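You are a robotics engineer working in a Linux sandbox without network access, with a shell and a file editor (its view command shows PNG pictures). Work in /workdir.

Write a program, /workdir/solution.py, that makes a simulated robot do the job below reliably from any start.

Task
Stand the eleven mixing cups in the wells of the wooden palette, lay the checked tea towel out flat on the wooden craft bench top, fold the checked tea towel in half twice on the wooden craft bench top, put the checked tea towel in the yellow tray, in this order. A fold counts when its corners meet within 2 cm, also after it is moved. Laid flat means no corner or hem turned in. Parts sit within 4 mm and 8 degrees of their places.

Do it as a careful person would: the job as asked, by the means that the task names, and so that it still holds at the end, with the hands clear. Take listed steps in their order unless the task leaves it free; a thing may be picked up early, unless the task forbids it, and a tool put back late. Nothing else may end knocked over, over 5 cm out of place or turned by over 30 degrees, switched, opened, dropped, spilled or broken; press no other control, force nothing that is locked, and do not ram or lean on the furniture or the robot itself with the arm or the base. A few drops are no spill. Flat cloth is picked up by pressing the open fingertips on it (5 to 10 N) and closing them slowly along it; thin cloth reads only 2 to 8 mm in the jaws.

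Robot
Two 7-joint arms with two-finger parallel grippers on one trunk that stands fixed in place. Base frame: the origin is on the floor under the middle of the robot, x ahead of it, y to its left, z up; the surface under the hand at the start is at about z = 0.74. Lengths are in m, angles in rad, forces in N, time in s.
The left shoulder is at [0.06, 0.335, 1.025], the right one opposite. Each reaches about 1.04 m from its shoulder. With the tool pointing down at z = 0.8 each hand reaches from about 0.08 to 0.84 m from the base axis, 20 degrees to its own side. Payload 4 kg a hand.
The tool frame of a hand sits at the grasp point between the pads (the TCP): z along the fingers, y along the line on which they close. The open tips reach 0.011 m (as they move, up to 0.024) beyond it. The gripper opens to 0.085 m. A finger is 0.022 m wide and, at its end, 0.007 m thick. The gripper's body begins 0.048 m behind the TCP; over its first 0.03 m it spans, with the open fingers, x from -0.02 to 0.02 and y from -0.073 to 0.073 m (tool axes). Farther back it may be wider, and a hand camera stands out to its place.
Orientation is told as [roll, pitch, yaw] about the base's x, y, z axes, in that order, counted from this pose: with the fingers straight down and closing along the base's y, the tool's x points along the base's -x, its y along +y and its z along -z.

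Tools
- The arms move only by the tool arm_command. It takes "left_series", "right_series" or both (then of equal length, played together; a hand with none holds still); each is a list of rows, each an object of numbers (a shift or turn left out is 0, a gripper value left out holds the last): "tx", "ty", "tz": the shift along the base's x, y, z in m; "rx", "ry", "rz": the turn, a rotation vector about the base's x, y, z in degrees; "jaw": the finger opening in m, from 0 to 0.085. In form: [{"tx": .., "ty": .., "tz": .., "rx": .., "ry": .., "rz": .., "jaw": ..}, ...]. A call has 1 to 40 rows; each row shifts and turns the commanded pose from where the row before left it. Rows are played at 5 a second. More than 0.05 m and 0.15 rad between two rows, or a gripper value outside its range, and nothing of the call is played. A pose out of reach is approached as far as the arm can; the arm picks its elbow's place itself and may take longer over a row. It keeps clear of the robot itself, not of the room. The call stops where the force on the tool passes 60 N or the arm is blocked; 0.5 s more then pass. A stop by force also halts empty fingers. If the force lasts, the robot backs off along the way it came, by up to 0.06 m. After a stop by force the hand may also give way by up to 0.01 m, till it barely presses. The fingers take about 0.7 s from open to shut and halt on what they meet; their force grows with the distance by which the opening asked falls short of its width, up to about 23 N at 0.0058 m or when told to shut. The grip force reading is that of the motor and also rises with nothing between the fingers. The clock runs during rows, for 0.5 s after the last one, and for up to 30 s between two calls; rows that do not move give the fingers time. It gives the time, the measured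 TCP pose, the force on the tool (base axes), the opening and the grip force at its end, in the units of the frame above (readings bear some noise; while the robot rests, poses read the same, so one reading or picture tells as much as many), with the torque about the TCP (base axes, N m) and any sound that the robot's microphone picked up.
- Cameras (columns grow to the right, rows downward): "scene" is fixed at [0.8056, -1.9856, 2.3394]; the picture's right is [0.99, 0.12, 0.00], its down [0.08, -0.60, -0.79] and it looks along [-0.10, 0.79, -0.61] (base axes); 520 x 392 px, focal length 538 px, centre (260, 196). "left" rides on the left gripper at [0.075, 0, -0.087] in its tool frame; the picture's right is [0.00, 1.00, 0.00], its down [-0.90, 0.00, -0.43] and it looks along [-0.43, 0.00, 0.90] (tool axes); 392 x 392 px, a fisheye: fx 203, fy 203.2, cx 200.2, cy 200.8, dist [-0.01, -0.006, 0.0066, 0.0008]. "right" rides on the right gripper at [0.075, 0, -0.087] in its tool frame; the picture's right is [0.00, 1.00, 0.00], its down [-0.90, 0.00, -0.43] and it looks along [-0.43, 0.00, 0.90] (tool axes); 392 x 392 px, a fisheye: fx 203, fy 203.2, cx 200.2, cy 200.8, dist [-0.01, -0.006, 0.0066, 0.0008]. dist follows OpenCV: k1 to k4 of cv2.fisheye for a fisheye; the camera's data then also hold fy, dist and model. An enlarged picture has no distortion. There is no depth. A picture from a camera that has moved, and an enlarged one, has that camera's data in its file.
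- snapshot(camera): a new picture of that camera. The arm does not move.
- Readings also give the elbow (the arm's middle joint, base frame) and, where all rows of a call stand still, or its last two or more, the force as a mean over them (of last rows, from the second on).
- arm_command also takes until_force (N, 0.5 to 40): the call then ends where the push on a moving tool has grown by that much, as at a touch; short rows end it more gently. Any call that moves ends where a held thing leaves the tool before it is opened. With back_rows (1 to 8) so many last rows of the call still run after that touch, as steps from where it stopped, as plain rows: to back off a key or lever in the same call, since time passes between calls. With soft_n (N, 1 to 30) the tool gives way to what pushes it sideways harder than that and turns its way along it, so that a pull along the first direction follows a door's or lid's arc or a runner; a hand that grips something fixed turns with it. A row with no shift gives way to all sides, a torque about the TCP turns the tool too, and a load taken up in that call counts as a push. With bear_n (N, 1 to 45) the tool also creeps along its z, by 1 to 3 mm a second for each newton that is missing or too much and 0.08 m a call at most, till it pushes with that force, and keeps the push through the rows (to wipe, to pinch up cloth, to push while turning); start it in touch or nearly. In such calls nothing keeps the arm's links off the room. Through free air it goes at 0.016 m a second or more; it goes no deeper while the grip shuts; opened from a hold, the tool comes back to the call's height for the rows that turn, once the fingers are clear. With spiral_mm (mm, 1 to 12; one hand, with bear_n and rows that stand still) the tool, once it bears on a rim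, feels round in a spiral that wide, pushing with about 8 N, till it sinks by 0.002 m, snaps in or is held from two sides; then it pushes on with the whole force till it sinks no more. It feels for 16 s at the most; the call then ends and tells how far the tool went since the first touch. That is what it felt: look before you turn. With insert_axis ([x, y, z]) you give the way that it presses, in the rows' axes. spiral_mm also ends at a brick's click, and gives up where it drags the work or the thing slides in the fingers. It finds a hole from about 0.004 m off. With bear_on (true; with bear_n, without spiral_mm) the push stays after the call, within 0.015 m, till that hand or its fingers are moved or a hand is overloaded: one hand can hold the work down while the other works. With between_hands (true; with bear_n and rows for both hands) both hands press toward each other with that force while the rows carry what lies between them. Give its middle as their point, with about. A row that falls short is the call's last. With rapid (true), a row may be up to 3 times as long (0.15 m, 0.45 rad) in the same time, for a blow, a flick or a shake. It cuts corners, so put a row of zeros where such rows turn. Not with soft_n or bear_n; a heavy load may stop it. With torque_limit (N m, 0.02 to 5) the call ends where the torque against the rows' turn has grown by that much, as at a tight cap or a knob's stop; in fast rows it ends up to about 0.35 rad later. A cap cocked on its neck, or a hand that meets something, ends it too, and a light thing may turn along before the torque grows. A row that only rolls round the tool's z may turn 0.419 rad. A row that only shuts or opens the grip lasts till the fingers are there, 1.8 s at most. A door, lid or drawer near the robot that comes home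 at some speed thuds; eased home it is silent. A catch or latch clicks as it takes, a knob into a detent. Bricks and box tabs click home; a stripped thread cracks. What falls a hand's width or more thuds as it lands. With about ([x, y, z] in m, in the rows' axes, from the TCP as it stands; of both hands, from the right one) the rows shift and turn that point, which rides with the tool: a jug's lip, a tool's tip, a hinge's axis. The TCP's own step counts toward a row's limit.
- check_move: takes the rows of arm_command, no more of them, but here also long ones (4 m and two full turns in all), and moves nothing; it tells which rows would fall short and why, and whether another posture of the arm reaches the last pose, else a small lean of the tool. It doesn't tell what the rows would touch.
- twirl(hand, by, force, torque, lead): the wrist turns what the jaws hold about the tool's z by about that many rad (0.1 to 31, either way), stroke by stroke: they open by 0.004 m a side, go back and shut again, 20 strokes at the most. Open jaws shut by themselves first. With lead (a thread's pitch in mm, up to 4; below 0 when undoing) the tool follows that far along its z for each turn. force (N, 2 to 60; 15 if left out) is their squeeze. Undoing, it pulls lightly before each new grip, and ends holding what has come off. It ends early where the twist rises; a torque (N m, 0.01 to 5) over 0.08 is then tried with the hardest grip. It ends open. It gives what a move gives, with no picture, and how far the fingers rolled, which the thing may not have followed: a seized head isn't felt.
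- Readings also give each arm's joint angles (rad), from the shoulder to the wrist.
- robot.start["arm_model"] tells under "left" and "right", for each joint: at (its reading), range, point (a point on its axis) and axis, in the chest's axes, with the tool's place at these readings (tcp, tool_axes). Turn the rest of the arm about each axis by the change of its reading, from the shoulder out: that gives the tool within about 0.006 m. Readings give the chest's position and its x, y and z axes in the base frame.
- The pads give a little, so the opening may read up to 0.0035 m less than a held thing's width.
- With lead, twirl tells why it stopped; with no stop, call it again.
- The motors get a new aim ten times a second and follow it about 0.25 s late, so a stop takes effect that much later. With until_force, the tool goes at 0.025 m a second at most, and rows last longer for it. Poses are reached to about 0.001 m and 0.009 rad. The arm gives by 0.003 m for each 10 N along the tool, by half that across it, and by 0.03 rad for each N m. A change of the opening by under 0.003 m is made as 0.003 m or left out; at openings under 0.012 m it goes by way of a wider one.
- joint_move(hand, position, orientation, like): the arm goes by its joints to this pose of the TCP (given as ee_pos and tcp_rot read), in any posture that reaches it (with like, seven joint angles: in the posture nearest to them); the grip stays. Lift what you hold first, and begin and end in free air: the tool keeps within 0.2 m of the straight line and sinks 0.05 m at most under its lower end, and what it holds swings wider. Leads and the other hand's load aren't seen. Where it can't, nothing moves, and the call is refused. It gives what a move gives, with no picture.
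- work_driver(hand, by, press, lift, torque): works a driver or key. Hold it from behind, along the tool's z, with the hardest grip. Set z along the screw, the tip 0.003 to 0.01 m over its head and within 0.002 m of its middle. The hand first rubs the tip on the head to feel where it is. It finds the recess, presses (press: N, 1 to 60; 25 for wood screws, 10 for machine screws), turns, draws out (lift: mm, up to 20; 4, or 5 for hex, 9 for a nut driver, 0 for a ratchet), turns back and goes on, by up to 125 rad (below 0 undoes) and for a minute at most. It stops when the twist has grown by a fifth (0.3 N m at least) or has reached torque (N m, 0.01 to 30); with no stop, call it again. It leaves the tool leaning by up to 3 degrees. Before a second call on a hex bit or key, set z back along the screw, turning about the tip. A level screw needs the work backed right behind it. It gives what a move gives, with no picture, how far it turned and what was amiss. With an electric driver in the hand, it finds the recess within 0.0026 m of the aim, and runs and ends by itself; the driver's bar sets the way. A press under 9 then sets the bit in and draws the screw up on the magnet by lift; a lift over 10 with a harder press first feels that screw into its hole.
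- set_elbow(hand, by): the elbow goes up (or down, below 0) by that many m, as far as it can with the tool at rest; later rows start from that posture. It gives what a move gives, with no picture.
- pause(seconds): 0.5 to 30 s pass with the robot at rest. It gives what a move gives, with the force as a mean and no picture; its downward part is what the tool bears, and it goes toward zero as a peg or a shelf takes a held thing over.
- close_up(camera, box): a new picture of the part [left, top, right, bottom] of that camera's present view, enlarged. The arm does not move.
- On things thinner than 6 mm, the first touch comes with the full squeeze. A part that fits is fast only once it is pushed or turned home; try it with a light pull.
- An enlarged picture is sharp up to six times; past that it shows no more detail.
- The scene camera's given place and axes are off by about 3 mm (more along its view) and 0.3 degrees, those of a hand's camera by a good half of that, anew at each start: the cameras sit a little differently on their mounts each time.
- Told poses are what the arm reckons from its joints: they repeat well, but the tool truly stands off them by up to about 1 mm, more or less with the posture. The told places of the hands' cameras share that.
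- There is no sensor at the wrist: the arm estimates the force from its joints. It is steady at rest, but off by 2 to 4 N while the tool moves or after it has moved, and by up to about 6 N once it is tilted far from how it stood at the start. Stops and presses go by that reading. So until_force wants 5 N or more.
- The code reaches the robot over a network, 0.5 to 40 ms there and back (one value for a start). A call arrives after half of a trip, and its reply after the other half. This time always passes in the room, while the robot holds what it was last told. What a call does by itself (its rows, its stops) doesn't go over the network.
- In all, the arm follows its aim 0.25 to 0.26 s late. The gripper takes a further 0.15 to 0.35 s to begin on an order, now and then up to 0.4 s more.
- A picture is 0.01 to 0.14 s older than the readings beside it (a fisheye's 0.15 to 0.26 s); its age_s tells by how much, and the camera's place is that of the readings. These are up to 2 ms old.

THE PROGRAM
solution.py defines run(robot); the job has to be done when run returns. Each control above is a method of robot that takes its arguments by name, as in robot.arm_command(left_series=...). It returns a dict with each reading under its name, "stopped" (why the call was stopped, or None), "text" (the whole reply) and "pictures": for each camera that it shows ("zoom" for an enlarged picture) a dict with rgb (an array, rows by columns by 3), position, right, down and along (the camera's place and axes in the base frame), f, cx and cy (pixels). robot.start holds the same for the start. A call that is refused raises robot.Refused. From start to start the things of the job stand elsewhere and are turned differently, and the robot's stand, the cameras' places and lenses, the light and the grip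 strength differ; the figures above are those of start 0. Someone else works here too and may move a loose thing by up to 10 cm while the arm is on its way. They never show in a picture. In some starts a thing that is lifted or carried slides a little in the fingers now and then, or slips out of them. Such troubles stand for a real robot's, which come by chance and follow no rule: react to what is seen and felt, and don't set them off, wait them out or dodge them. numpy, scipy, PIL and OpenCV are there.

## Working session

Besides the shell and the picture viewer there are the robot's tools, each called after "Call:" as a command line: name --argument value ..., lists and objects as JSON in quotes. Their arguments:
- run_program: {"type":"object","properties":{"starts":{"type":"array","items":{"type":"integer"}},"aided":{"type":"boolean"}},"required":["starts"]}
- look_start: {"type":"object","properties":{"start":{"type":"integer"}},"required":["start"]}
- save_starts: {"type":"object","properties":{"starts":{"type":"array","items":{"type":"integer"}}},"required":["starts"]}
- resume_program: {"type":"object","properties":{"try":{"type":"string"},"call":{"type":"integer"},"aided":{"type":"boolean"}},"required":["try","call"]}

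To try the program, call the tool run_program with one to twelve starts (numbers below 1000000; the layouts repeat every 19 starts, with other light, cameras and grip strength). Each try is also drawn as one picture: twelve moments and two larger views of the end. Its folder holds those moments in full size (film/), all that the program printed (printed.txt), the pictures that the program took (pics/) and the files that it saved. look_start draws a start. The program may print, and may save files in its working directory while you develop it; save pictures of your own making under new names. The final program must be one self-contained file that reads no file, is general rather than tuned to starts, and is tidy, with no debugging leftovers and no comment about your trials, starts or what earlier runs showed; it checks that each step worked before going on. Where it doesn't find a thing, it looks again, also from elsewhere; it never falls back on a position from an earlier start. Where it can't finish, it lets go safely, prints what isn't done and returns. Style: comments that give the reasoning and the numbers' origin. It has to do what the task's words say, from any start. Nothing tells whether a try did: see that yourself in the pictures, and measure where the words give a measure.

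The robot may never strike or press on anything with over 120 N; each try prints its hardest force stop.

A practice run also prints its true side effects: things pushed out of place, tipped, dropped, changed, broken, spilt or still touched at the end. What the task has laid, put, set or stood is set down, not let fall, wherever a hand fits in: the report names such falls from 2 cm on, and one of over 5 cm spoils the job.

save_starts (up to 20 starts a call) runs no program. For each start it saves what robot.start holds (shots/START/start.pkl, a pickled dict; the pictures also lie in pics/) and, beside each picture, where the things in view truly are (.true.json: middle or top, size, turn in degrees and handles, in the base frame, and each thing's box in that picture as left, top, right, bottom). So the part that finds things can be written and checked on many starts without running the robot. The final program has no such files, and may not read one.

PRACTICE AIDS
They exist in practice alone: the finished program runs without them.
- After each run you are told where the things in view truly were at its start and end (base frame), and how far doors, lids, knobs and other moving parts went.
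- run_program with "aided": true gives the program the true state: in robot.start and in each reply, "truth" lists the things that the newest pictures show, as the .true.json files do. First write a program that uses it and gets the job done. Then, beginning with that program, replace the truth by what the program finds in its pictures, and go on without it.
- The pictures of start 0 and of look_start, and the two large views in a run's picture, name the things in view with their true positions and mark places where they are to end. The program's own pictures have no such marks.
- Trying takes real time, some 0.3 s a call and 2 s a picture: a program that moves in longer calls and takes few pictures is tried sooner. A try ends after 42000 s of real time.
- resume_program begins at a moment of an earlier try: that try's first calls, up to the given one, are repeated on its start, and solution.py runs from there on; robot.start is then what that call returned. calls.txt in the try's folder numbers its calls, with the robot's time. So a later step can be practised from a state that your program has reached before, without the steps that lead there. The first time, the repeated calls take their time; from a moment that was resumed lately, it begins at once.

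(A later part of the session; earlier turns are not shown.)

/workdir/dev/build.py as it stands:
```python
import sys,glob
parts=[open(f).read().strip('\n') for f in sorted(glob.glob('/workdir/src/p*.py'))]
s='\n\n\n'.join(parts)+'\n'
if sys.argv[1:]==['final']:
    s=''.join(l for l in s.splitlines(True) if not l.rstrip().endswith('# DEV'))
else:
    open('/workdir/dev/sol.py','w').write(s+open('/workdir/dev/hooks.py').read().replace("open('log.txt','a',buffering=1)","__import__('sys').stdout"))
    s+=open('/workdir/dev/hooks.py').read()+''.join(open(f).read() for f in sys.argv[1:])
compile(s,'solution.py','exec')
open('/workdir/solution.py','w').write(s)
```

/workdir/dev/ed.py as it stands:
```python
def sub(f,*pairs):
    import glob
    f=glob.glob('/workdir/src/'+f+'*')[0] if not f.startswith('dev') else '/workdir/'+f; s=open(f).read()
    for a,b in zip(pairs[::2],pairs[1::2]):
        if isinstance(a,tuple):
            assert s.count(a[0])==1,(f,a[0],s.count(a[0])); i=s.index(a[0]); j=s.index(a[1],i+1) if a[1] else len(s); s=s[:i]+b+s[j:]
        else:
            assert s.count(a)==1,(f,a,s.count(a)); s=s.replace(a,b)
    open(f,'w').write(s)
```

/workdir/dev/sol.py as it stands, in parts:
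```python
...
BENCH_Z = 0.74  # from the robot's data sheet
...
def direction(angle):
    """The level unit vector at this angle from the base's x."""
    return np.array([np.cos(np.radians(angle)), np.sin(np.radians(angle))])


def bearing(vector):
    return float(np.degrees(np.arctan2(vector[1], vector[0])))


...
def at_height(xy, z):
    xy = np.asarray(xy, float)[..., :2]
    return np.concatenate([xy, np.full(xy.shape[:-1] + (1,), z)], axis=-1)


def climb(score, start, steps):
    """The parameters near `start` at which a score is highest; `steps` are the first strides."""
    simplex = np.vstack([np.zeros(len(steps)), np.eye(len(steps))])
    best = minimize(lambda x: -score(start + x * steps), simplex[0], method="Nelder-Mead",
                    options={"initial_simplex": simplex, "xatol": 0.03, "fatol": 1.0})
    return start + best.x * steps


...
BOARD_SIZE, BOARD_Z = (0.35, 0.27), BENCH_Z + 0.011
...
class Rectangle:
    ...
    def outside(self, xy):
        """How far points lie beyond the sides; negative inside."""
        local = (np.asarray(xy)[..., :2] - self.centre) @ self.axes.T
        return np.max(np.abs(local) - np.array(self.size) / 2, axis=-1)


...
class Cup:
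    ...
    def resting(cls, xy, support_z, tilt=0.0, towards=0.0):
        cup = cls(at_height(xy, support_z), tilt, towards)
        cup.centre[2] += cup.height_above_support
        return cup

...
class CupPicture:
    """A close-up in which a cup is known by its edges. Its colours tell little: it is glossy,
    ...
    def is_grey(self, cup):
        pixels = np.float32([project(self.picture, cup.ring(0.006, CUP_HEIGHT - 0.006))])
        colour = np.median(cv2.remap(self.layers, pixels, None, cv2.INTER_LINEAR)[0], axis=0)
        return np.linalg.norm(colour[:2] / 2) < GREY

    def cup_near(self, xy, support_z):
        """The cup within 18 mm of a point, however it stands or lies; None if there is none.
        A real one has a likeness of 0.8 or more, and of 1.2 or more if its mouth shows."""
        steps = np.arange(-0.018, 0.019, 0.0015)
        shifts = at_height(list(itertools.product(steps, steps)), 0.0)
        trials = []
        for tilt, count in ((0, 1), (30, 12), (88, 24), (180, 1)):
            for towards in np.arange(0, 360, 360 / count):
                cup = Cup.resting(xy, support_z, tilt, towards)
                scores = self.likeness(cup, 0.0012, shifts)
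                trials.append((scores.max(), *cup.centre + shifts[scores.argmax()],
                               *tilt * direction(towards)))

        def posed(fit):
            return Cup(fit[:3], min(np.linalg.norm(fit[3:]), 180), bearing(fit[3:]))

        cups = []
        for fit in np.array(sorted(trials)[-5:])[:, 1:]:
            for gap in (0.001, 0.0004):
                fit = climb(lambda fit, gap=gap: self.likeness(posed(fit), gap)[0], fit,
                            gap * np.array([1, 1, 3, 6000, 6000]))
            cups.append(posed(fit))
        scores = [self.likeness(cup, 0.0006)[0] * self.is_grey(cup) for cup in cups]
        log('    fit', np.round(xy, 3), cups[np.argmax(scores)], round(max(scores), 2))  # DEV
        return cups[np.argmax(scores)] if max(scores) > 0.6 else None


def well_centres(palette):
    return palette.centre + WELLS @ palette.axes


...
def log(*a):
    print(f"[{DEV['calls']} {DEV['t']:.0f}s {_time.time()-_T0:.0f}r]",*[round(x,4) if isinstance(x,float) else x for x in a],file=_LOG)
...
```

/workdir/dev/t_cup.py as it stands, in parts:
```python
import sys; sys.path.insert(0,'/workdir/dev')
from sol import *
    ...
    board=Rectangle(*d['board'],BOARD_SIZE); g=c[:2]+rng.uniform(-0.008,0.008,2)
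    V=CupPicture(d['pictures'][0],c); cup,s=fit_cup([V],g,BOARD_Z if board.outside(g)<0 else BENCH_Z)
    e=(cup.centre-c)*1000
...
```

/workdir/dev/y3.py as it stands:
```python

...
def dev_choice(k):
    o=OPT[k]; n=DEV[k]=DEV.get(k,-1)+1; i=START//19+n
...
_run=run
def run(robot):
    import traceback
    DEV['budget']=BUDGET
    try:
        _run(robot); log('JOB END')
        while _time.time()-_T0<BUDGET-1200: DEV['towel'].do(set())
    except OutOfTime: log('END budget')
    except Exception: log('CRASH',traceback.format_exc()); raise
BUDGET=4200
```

```bash
cd /workdir && python3 - <<'EOF'
import sys; sys.path.insert(0,'/workdir/dev')
from ed import sub
sub('p4',('    def cup_near','def well_centres'),'''    def best_match(self, guesses):
        """The cup that best fits the picture within 18 mm of one of these, and its likeness."""
        def posed(fit):
            return Cup(fit[:3], min(np.linalg.norm(fit[3:]), 180), bearing(fit[3:]))

        steps = np.arange(-0.018, 0.019, 0.0015)
        shifts = at_height(list(itertools.product(steps, steps)), 0.0)
        rough = []
        for cup in guesses:
            scores = self.likeness(cup, 0.0012, shifts)
            rough.append((scores.max(), *cup.centre + shifts[scores.argmax()],
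                          *cup.tilt * direction(cup.towards)))
        matches = []
        for fit in np.array(sorted(rough)[-5:])[:, 1:]:
            for gap in (0.001, 0.0004):
                fit = climb(lambda fit, gap=gap: self.likeness(posed(fit), gap)[0], fit,
                            gap * np.array([1, 1, 3, 6000, 6000]))
            cup = posed(fit)
            matches.append((cup, self.likeness(cup, 0.0006)[0] * self.is_grey(cup)))
        return max(matches, key=lambda match: match[1])

    def cup_near(self, xy, support_z):
        """The cup near a point, however it stands or lies; None if there is none. A real one has
        a likeness of 0.8 or more, and of 1.2 or more if its mouth shows."""
        guesses = [Cup.resting(xy, support_z, tilt, towards)
                   for tilt, step in ((0, 360), (30, 30), (88, 15), (180, 360))
                   for towards in range(0, 360, step)]
        cup, likeness = self.best_match(guesses[:1])
        if likeness < 1.2 or cup.tilt > 10:
            cup, likeness = self.best_match(guesses)
        log('    fit', np.round(xy, 3), cup, round(likeness, 2))  # DEV
        return cup if likeness > 0.6 else None


''')
sub('dev/t_cup.py',"V=CupPicture(d['pictures'][0],c); cup,s=fit_cup([V],g,BOARD_Z if board.outside(g)<0 else BENCH_Z)","V=CupPicture(dict(d['pictures'][0],cast=(0.02,0.04)),c); cup=V.cup_near(g,BOARD_Z if board.outside(g)<0 else BENCH_Z); s=V.likeness(cup,0.0006)[0]")
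EOF
python3 dev/build.py dev/y3.py && time python3 dev/t_cup.py | grep -v fit | tail -4
```

```text
32/d033 [-9.6  5.7 -0.3] 2 0.0 -179 1.46 0.3
32/d036 [-0.3  6.  -0.9] 95 89 2 0.8 1.3
32/d037 [-1.5 -2.6 -1.3] 89 89 3 1.36 1.5
[-1.4147  0.3423 -1.0019  0.853   1.4557] [2.0835 1.2838 1.1132 0.3377 0.0448] [-10.1479  -2.1367  -3.5526   0.2202   1.3293] [1.4204 5.6583 1.5171 1.6934 1.5565]
real	0m38.863s
user	0m38.860s
sys	0m0.104s
```

```bash
cd /workdir && wc -l src/*.py solution.py && cat dev/y3.py
```

```text
    72 src/p0_head.py
   216 src/p1_arms.py
   158 src/p2_views.py
   136 src/p3_bench.py
   186 src/p4_cups_seen.py
   249 src/p5_cups_job.py
   205 src/p6_towel_seen.py
   301 src/p7_towel_hands.py
   268 src/p8_towel_job.py
    78 src/p9_run.py
  1963 solution.py
  3832 total

OPT=dict(w2=[0.07,0.07,0.06],size3=[(0.055,0.048),(0.045,0.037)],lean3=[0,20],lay=[0,2,3])
def dev_choice(k):
    o=OPT[k]; n=DEV[k]=DEV.get(k,-1)+1; i=START//19+n
    v=o[dict(w2=i,size3=i//2,lean3=i,lay=RNG.integers(3))[k]%len(o)]; log('  VARIANT',k,v); return v
_run=run
def run(robot):
    import traceback
    DEV['budget']=BUDGET
    try:
        _run(robot); log('JOB END')
        while _time.time()-_T0<BUDGET-1200: DEV['towel'].do(set())
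    except OutOfTime: log('END budget')
    except Exception: log('CRASH',traceback.format_exc()); raise
BUDGET=4200
```

```bash
cd /workdir && cat src/p0*.py src/p1*.py src/p2*.py
```

```text
"""Stand eleven mixing cups in a palette, then spread, fold and put away a tea towel.

Everything is found with the two hand cameras: the scene camera stands somewhere else at
each start and may see next to nothing. Their pictures are projected onto level planes of
known height, which gives metric top views without any depth.

Lengths are in m, forces in N and angles in degrees, unless a comment says otherwise.
"""
import itertools
from dataclasses import dataclass, replace
from functools import cached_property

import cv2
import numpy as np
from scipy import ndimage
from scipy.optimize import least_squares, minimize
from scipy.spatial.transform import Rotation

HANDS = ("left", "right")
SIDE = {"left": 1, "right": -1}
OTHER = {"left": "right", "right": "left"}
UP = np.array([0.0, 0.0, 1.0])
BENCH_Z = 0.74  # from the robot's data sheet


class Trouble(Exception):
    """A step did not go as planned; the caller may look again and retry."""


class Slipped(Trouble):
    """What a hand held has left its fingers."""


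def report(trouble):
    print(f"Trying again, because {trouble}.")
    log('TROUBLE', trouble)  # DEV


def unit(vector):
    vector = np.asarray(vector, float)
    return vector / max(np.linalg.norm(vector), 1e-12)


def direction(angle):
    """The level unit vector at this angle from the base's x."""
    return np.array([np.cos(np.radians(angle)), np.sin(np.radians(angle))])


def bearing(vector):
    return float(np.degrees(np.arctan2(vector[1], vector[0])))


def wrap(angle, about=0.0, period=360.0):
    """The equivalent of an angle that lies nearest to `about`."""
    return about + (angle - about + period / 2) % period - period / 2


def cross(a, b):
    return a[0] * b[1] - a[1] * b[0]


def at_height(xy, z):
    xy = np.asarray(xy, float)[..., :2]
    return np.concatenate([xy, np.full(xy.shape[:-1] + (1,), z)], axis=-1)


def climb(score, start, steps):
    """The parameters near `start` at which a score is highest; `steps` are the first strides."""
    simplex = np.vstack([np.zeros(len(steps)), np.eye(len(steps))])
    best = minimize(lambda x: -score(start + x * steps), simplex[0], method="Nelder-Mead",
                    options={"initial_simplex": simplex, "xatol": 0.03, "fatol": 1.0})
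    return start + best.x * steps
# ----------------------------------------------------------------------------------------
# Arms
#
# A pose is [x, y, z, heading, lean about x, lean about y] of the TCP. With no lean the
# fingers point down, the camera sits towards the heading and the jaws close across it.
# The heading is never wrapped, so a path cannot wind the wrist the wrong way round.
# ----------------------------------------------------------------------------------------

SHOULDER = {hand: np.array([0.06, 0.335 * SIDE[hand], 1.025]) for hand in HANDS}
UPPER_ARM, FOREARM, WRIST_TO_TCP = 0.421, 0.314, 0.310  # between the arm model's joints
WRIST_SPANS = 0.265, 0.722  # shoulder to wrist; the elbow's range allows 0.244 to 0.735
FINGER_WIDTH, FINGER_THICKNESS, JAW_MAX = 0.022, 0.007, 0.085
CAMERA_IN_TOOL = np.array([0.075, 0.0, -0.087])
ROW_KEYS = ("tx", "ty", "tz", "rx", "ry", "rz")
ROW_SHIFT, ROW_TURN, CALL_ROWS = 0.04, 8.3, 40  # inside arm_command's limits


def tip_length(opening):
    """How far the fingertips reach beyond the TCP: they swing on an arc, fitted to the
    data sheet's 0.024 m when shut and 0.011 m when open."""
    return 0.024 - 0.055 + np.sqrt(0.055 ** 2 - (opening / 2 - 0.007) ** 2)


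SHUT_TIP = (0.0, 0.0, tip_length(0.0))


def tool_axes(pose):
    lean = Rotation.from_rotvec([pose[4], pose[5], 0.0], degrees=True)
    turn = Rotation.from_euler("z", pose[3], degrees=True)
    return (lean * turn).as_matrix() @ np.diag([1.0, -1.0, -1.0])


def tool_pose(point, heading, lean=0.0, towards=None, offset=(0.0, 0.0, 0.0)):
    """The pose that puts `offset` (tool frame) at `point`, with the fingers swung by `lean`
    from straight down towards a bearing (by default the heading)."""
    x, y = lean * direction(heading if towards is None else towards)
    pose = np.array([0.0, 0.0, 0.0, heading, y, -x])
    pose[:3] = np.asarray(point, float) - tool_axes(pose) @ np.asarray(offset, float)
    return pose


def shifted(pose, x=0.0, y=0.0, z=0.0):
    return pose + np.array([x, y, z, 0.0, 0.0, 0.0])


def azimuth(hand, point):
    """The heading at which the last joint is in the middle of its range."""
    return bearing(np.asarray(point)[:2] - SHOULDER[hand][:2])


def wrist_offset(hand, pose):
    return pose[:3] - WRIST_TO_TCP * tool_axes(pose)[:, 2] - SHOULDER[hand]


def elbow_offset(wrist):
    """Where the elbow is when it points upward; both as seen from the shoulder."""
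    span, along = np.linalg.norm(wrist), unit(wrist)
    cosine = min((UPPER_ARM ** 2 + span ** 2 - FOREARM ** 2) / (2 * UPPER_ARM * span), 1.0)
    return UPPER_ARM * (cosine * along + np.sqrt(1 - cosine ** 2) * unit(UP - along[2] * along))


def in_reach(hand, pose):
    """Whether the arm, elbow up, holds this pose with its joints short of their ends."""
    wrist = wrist_offset(hand, pose)
    bend = np.arccos(np.clip(unit(wrist - elbow_offset(wrist)) @ tool_axes(pose)[:, 2], -1, 1))
    return WRIST_SPANS[0] < np.linalg.norm(wrist) < WRIST_SPANS[1] and bend < 1.9  # of 2.04 rad


def clearance(poses):
    """The gap between the two arms, whose own guard lets the cameras touch. Each arm is a
    chain of balls of 0.045 m radius; the one for the camera reaches 0.095 m from the axis."""
    balls = []
    for hand, pose in poses.items():
        wrist = wrist_offset(hand, pose)
        palm, camera = pose[:3] + [[0.0, 0.0, -0.05], [0.05, 0.0, -0.1]] @ tool_axes(pose).T
        joints = [palm, SHOULDER[hand] + wrist, SHOULDER[hand] + elbow_offset(wrist), SHOULDER[hand]]
        balls.append(np.vstack([camera, *(np.linspace(a, b, 12) for a, b in zip(joints, joints[1:]))]))
    return np.linalg.norm(balls[0][:, None] - balls[1], axis=-1).min() - 2 * 0.045


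def drawn_in(hand, pose):
    """The nearest pose that the elbow's range allows: the straight way between two poses in
    reach may leave it."""
    wrist = wrist_offset(hand, pose)
    return shifted(pose, *(unit(wrist) * np.clip(np.linalg.norm(wrist), *WRIST_SPANS) - wrist))


def reaching_pose(hand, point, heading, offset):
    """A pose in free air, leaning away from the shoulder no more than the reach demands."""
    for lean in sorted(range(-40, 65, 5), key=abs):
        pose = tool_pose(point, heading, lean, azimuth(hand, point), offset)
        if in_reach(hand, pose):
            return pose
    raise Trouble(f"the {hand} hand cannot reach {np.round(point, 2)}")


class Arms:
    """Absolute moves on top of arm_command's relative rows."""

    def __init__(self, robot):
        self.robot = robot
        self.readings = robot.start
        self.aim = {}      # the commanded pose, which the robot does not tell
        self.samples = {}  # how many readings that estimate rests on
        self.still = True
        if "t" not in self.readings: self.readings = robot.pause(seconds=0.5)  # DEV
        for hand in HANDS:
            self.resync(hand, 0.0)

    def call(self, control, **arguments):
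        try:
            reply = getattr(self.robot, control)(**arguments)
        except self.robot.Refused as refusal:
            raise Trouble(f"{control} was refused: {refusal}") from refusal
        if "t" in reply:
            self.readings, self.still = reply, control == "pause"
        dev_call(control, arguments, reply)  # DEV
        return reply

    def opening(self, hand):
        return self.readings[f"{hand}_gripper_width"]

    def force(self, hand):
        return np.array(self.readings[f"{hand}_wrist_force"])

    def pose(self, hand, near_heading=None):
        """The measured pose."""
        told = Rotation.from_euler("xyz", self.readings[f"{hand}_tcp_rot"])
        up = told.apply([0.0, 0.0, 1.0])
        lean = unit([-up[1], up[0], 0.0]) * np.arccos(np.clip(up[2], -1.0, 1.0))
        heading = bearing((Rotation.from_rotvec(-lean) * told).apply([-1.0, 0.0, 0.0]))
        heading = wrap(heading, self.aim[hand][3] if near_heading is None else near_heading)
        return np.array([*self.readings[f"{hand}_ee_pos"], heading, *np.degrees(lean[:2])])

    def resync(self, hand, near_heading=None):
        self.aim[hand] = self.pose(hand, near_heading)
        self.samples[hand] = 0

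    def rows(self, paths, shift, turn):
        """Rows through the hands' waypoints, in step, and the pose that each row aims at."""
        aims = {hand: [self.aim[hand]] for hand in paths}
        for waypoints in zip(*(np.atleast_2d(path) for path in paths.values())):
            legs = [goal - aims[hand][-1] for hand, goal in zip(paths, waypoints)]
            need = max(max(np.linalg.norm(leg[:3]) / shift,
                           (abs(leg[3]) + np.linalg.norm(leg[4:])) / turn) for leg in legs)
            for hand, goal in zip(paths, waypoints):
                poses = np.linspace(aims[hand][-1], goal, int(need) + 2)[1:]
                aims[hand].extend(drawn_in(hand, pose) for pose in poses)
        rows = {hand: [] for hand in paths}
        for hand, poses in aims.items():
            for a, b in zip(poses, poses[1:]):
                swing = Rotation.from_matrix(tool_axes(b) @ tool_axes(a).T)
                values = [*(b - a)[:3], *swing.as_rotvec(degrees=True)]
                rows[hand].append(dict(zip(ROW_KEYS, map(float, values))))
        return rows, aims

    def can_move(self, paths):
        rows, _ = self.rows(paths, 0.3, 45.0)
        reply = self.call("check_move", **{f"{hand}_series": rows[hand] for hand in paths})
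        return not any("would fall short" in key for key in reply)

    def move(self, paths, jaw=None, step=ROW_SHIFT, rapid=False, **options):
        """Take each hand through its waypoints. Returns False if until_force ended the
        move, and raises Trouble if anything else kept a hand from arriving."""
        if rapid:  # quick, yet the arms settle within the call
            rows, aims = self.rows(paths, 2.5 * step, 2.5 * ROW_TURN)
            options["rapid"] = True
        else:
            rows, aims = self.rows(paths, step, ROW_TURN)
        for hand in paths:
            width = jaw.get(hand) if isinstance(jaw, dict) else jaw
            if width is not None:
                rows[hand][0]["jaw"] = float(width)
        for first in range(0, len(next(iter(rows.values()))), CALL_ROWS):
            part = {f"{hand}_series": rows[hand][first:first + CALL_ROWS] for hand in paths}
            reply = self.call("arm_command", **part, **options)
            why = reply["stopped"] or next((f"{key}: {reply[key]}" for key in reply
                                            if "out of reach" in key), None)
            if why:
                for hand in paths:
                    passed = np.array(aims[hand][first:first + CALL_ROWS + 1])[:, 3]
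                    self.resync(hand, (passed.min() + passed.max()) / 2)
                if "as much as was asked" in why:
                    return False
                raise (Slipped if "left the tool" in why else Trouble)(why)
        for hand in paths:
            if "bear_n" in options:  # the tool has crept off the path
                self.samples[hand] = 0
            # Readings scatter by 1 mm about the commanded pose, so they are averaged.
            goal = aims[hand][-1]
            self.samples[hand] = min(self.samples[hand] + 1, 6)
            self.aim[hand] = goal + (self.pose(hand, goal[3]) - goal) / self.samples[hand]
        return True

    def shift(self, hands, x=0.0, y=0.0, z=0.0, **options):
        return self.move({hand: shifted(self.aim[hand], x, y, z) for hand in hands}, **options)

    def set_jaws(self, hands, *widths, **options):
        """One standing row for each of the widths."""
        rows = [{"jaw": float(width)} for width in widths]
        reply = self.call("arm_command", **{f"{hand}_series": rows for hand in hands}, **options)
        if options or reply["stopped"]:
            for hand in hands:
                self.resync(hand)

    def settle(self):
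        """Pictures are 0.25 s old, and that long before a move ends the hand is still under way."""
        if not self.still:
            self.call("pause", seconds=0.7)

    def go_home(self, hand):
        """Into a known posture, elbow up and every rolling joint near the middle of its
        range: the arms may start with the wrist wound almost to either of its ends."""
        self.call("joint_move", hand=hand, position=[0.42, 0.335 * SIDE[hand], 1.08],
                  orientation=[0.0, 0.0, np.pi], like=[0.0, 0.2, 0.0, 1.6, 0.0, 1.3, 0.0])
        self.resync(hand, 0.0)
# ----------------------------------------------------------------------------------------
# Cameras and top views
# ----------------------------------------------------------------------------------------

WOOD_COLOUR = np.array([0.10, 0.18])  # the bench's redness and yellowness, if grey has none


def camera_coordinates(picture, points):
    offset = np.asarray(points, float) - picture["position"]
    return offset @ picture["right"], offset @ picture["down"], offset @ picture["along"]


def project(picture, points):
    """Pixel (column, row) of points in the base frame."""
    x, y, z = camera_coordinates(picture, points)
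    if picture.get("model") == "fisheye":
        radius = np.hypot(x, y) + 1e-12
        angle = np.arctan2(radius, z)
        scale = angle * np.polyval([*picture["dist"][::-1], 1.0], angle ** 2) / radius
    else:
        scale = 1.0 / np.maximum(z, 1e-6)
    return np.stack([picture["cx"] + picture["f"] * x * scale,
                     picture["cy"] + picture.get("fy", picture["f"]) * y * scale], axis=-1)


def along_ray(eye, points, z):
    """Where the lines of sight to these points pass a height."""
    return eye + (points - eye) * (eye[2] - z) / (eye[2] - points[..., 2:])


def colours(rgb, cast, blur=0.8):
    """Redness log(R/G), yellowness log(G/B) and log brightness. Ratios are the same in sun
    and shade, and a camera's colour cast only adds a constant to them."""
    logs = np.log(cv2.GaussianBlur(rgb.astype(np.float32), (0, 0), blur) + 4.0)
    ratios = -np.diff(logs) - np.float32(cast)
    return ratios[..., 0], ratios[..., 1], logs.max(axis=-1)


def disc(radius):
    size = 2 * max(1, round(radius)) + 1
    return cv2.getStructuringElement(cv2.MORPH_ELLIPSE, (size, size))


def opened(mask, radius):
    return cv2.morphologyEx(mask.astype(np.uint8), cv2.MORPH_OPEN, disc(radius)) > 0


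def closed(mask, radius):
    return cv2.morphologyEx(mask.astype(np.uint8), cv2.MORPH_CLOSE, disc(radius)) > 0


def largest_part(mask, weight=None):
    """The connected part of a mask that is biggest, or that holds most of `weight`."""
    labels, count = ndimage.label(mask)
    sizes = ndimage.sum(mask if weight is None else weight, labels, range(1, count + 1))
    return labels == 1 + np.argmax(sizes) if count else mask


class TopView:
    """Hand camera pictures projected onto a level plane: rows run along x, columns along y.
    Where pictures overlap, the later one wins."""

    def __init__(self, pictures, low, high, z, cell):
        self.low, self.z, self.cell = np.asarray(low, float), z, cell
        self.eye = np.asarray(pictures[-1]["position"])
        axes = [np.arange(a, b, cell) for a, b in zip(low, high)]
        self.xy = np.stack(np.meshgrid(*axes, indexing="ij"), axis=-1)
        points = at_height(self.xy, z)
        self.rgb = np.zeros(points.shape, np.uint8)
        self.seen = np.zeros(points.shape[:2], bool)
        for picture in pictures:
            pixels = project(picture, points).astype(np.float32)
            x, y, along = camera_coordinates(picture, points)
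            # The hand's own fingers begin 7 degrees below the lens axis, and the fisheye's
            # image circle ends 59 degrees from it.
            good = (y < 0.12 * along) & (np.hypot(x, y) < 1.65 * along)
            good &= np.all((pixels >= 0) & (pixels <= picture["rgb"].shape[0] - 1), axis=-1)
            self.rgb[good] = cv2.remap(picture["rgb"], pixels, None, cv2.INTER_LINEAR)[good]
            self.seen |= good
        self.redness, self.yellowness, self.brightness = colours(self.rgb, pictures[-1]["cast"])

    def sample(self, layer, xy):
        """A layer's values at points of the plane."""
        index = np.moveaxis((np.asarray(xy) - self.low) / self.cell, -1, 0)
        return ndimage.map_coordinates(layer, index, output=float, order=1, mode="nearest")

    def outline(self, mask):
        """The longest outline in a mask, counter-clockwise, a point for each cell."""
        contours, _ = cv2.findContours(mask.astype(np.uint8), cv2.RETR_EXTERNAL,
                                       cv2.CHAIN_APPROX_NONE)
        return self.low + self.cell * max(contours, key=len)[:, 0, ::-1]

    def area(self, mask):
        return np.count_nonzero(mask) * self.cell ** 2

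    def at_level(self, xy, z):
        """Where something that shows at a point of this plane is, if its height is z."""
        return along_ray(self.eye, at_height(xy, self.z), z)[..., :2]


class Eyes:
    """The hand cameras."""

    def __init__(self, arms):
        self.arms = arms
        self.mount_error = {hand: np.zeros(3) for hand in HANDS}  # in the tool frame
        self.cast = {hand: np.zeros(2) for hand in HANDS}
        self.last = {}  # each camera's last snapshot, and the pose that it was taken at

    def balance(self, hand):
        """Find the colour cast, of up to 0.1, while the hand looks down on the bench: most of
        what is a little red and yellow there is the bench itself."""
        x, y = self.arms.pose(hand)[:2]
        view = TopView([self.snapshot(hand)], (x - 0.05, y - 0.4), (x + 0.4, y + 0.4), BENCH_Z, 0.004)
        warm = view.seen & (view.redness > 0) & (view.yellowness > 0.1) & (view.yellowness < 0.45)
        self.cast[hand] += np.median([view.redness[warm], view.yellowness[warm]], axis=1) - WOOD_COLOUR
        log('cast', hand, self.cast[hand])  # DEV

    def corrected(self, hand, picture):
        error = tool_axes(self.arms.pose(hand)) @ self.mount_error[hand]
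        return dict(picture, position=np.asarray(picture["position"]) - error, cast=self.cast[hand])

    def snapshot(self, hand):
        self.arms.settle()
        picture = self.corrected(hand, self.arms.call("snapshot", camera=hand)["pictures"][hand])
        self.last[hand] = picture, self.arms.pose(hand)
        return picture

    def close_up(self, hand, low, high, z):
        """An enlarged picture of a level rectangle. The camera rides on the tool, so any
        earlier snapshot tells where in the present view that lies."""
        self.arms.settle()
        (picture, then), now = self.last[hand], self.arms.pose(hand)
        corners = at_height(list(itertools.product(*zip(low, high))), z)
        in_tool = (corners - now[:3]) @ tool_axes(now)
        pixels = project(picture, then[:3] + in_tool @ tool_axes(then).T)
        size = picture["rgb"].shape[0]
        first = np.clip(pixels.min(axis=0), 0, size - 20)
        last = np.clip(pixels.max(axis=0), first + 20, size)
        reply = self.arms.call("close_up", camera=hand, box=[*first.tolist(), *last.tolist()])
        return self.corrected(hand, reply["pictures"]["zoom"])

    def tiles(self, hand, low, high, z, count=2):
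        """Close-ups that cover a level rectangle in count x count parts."""
        size = np.subtract(high, low) / count
        return [self.close_up(hand, low + size * tile, low + size * tile + size, z)
                for tile in itertools.product(range(count), repeat=2)]


def viewing_pose(hand, xy, height, heading=0.0):
    """The pose with the camera this high above a point of the bench. With the fingers down
    it sees 31 degrees to either side along the heading, and far more across it."""
    return reaching_pose(hand, at_height(xy, BENCH_Z + height), heading, CAMERA_IN_TOOL)


def resting_pose(hand, heading=0.0):
    """Out of the other hand's way and sight."""
    return tool_pose([0.42, 0.42 * SIDE[hand], 1.03], heading)
```

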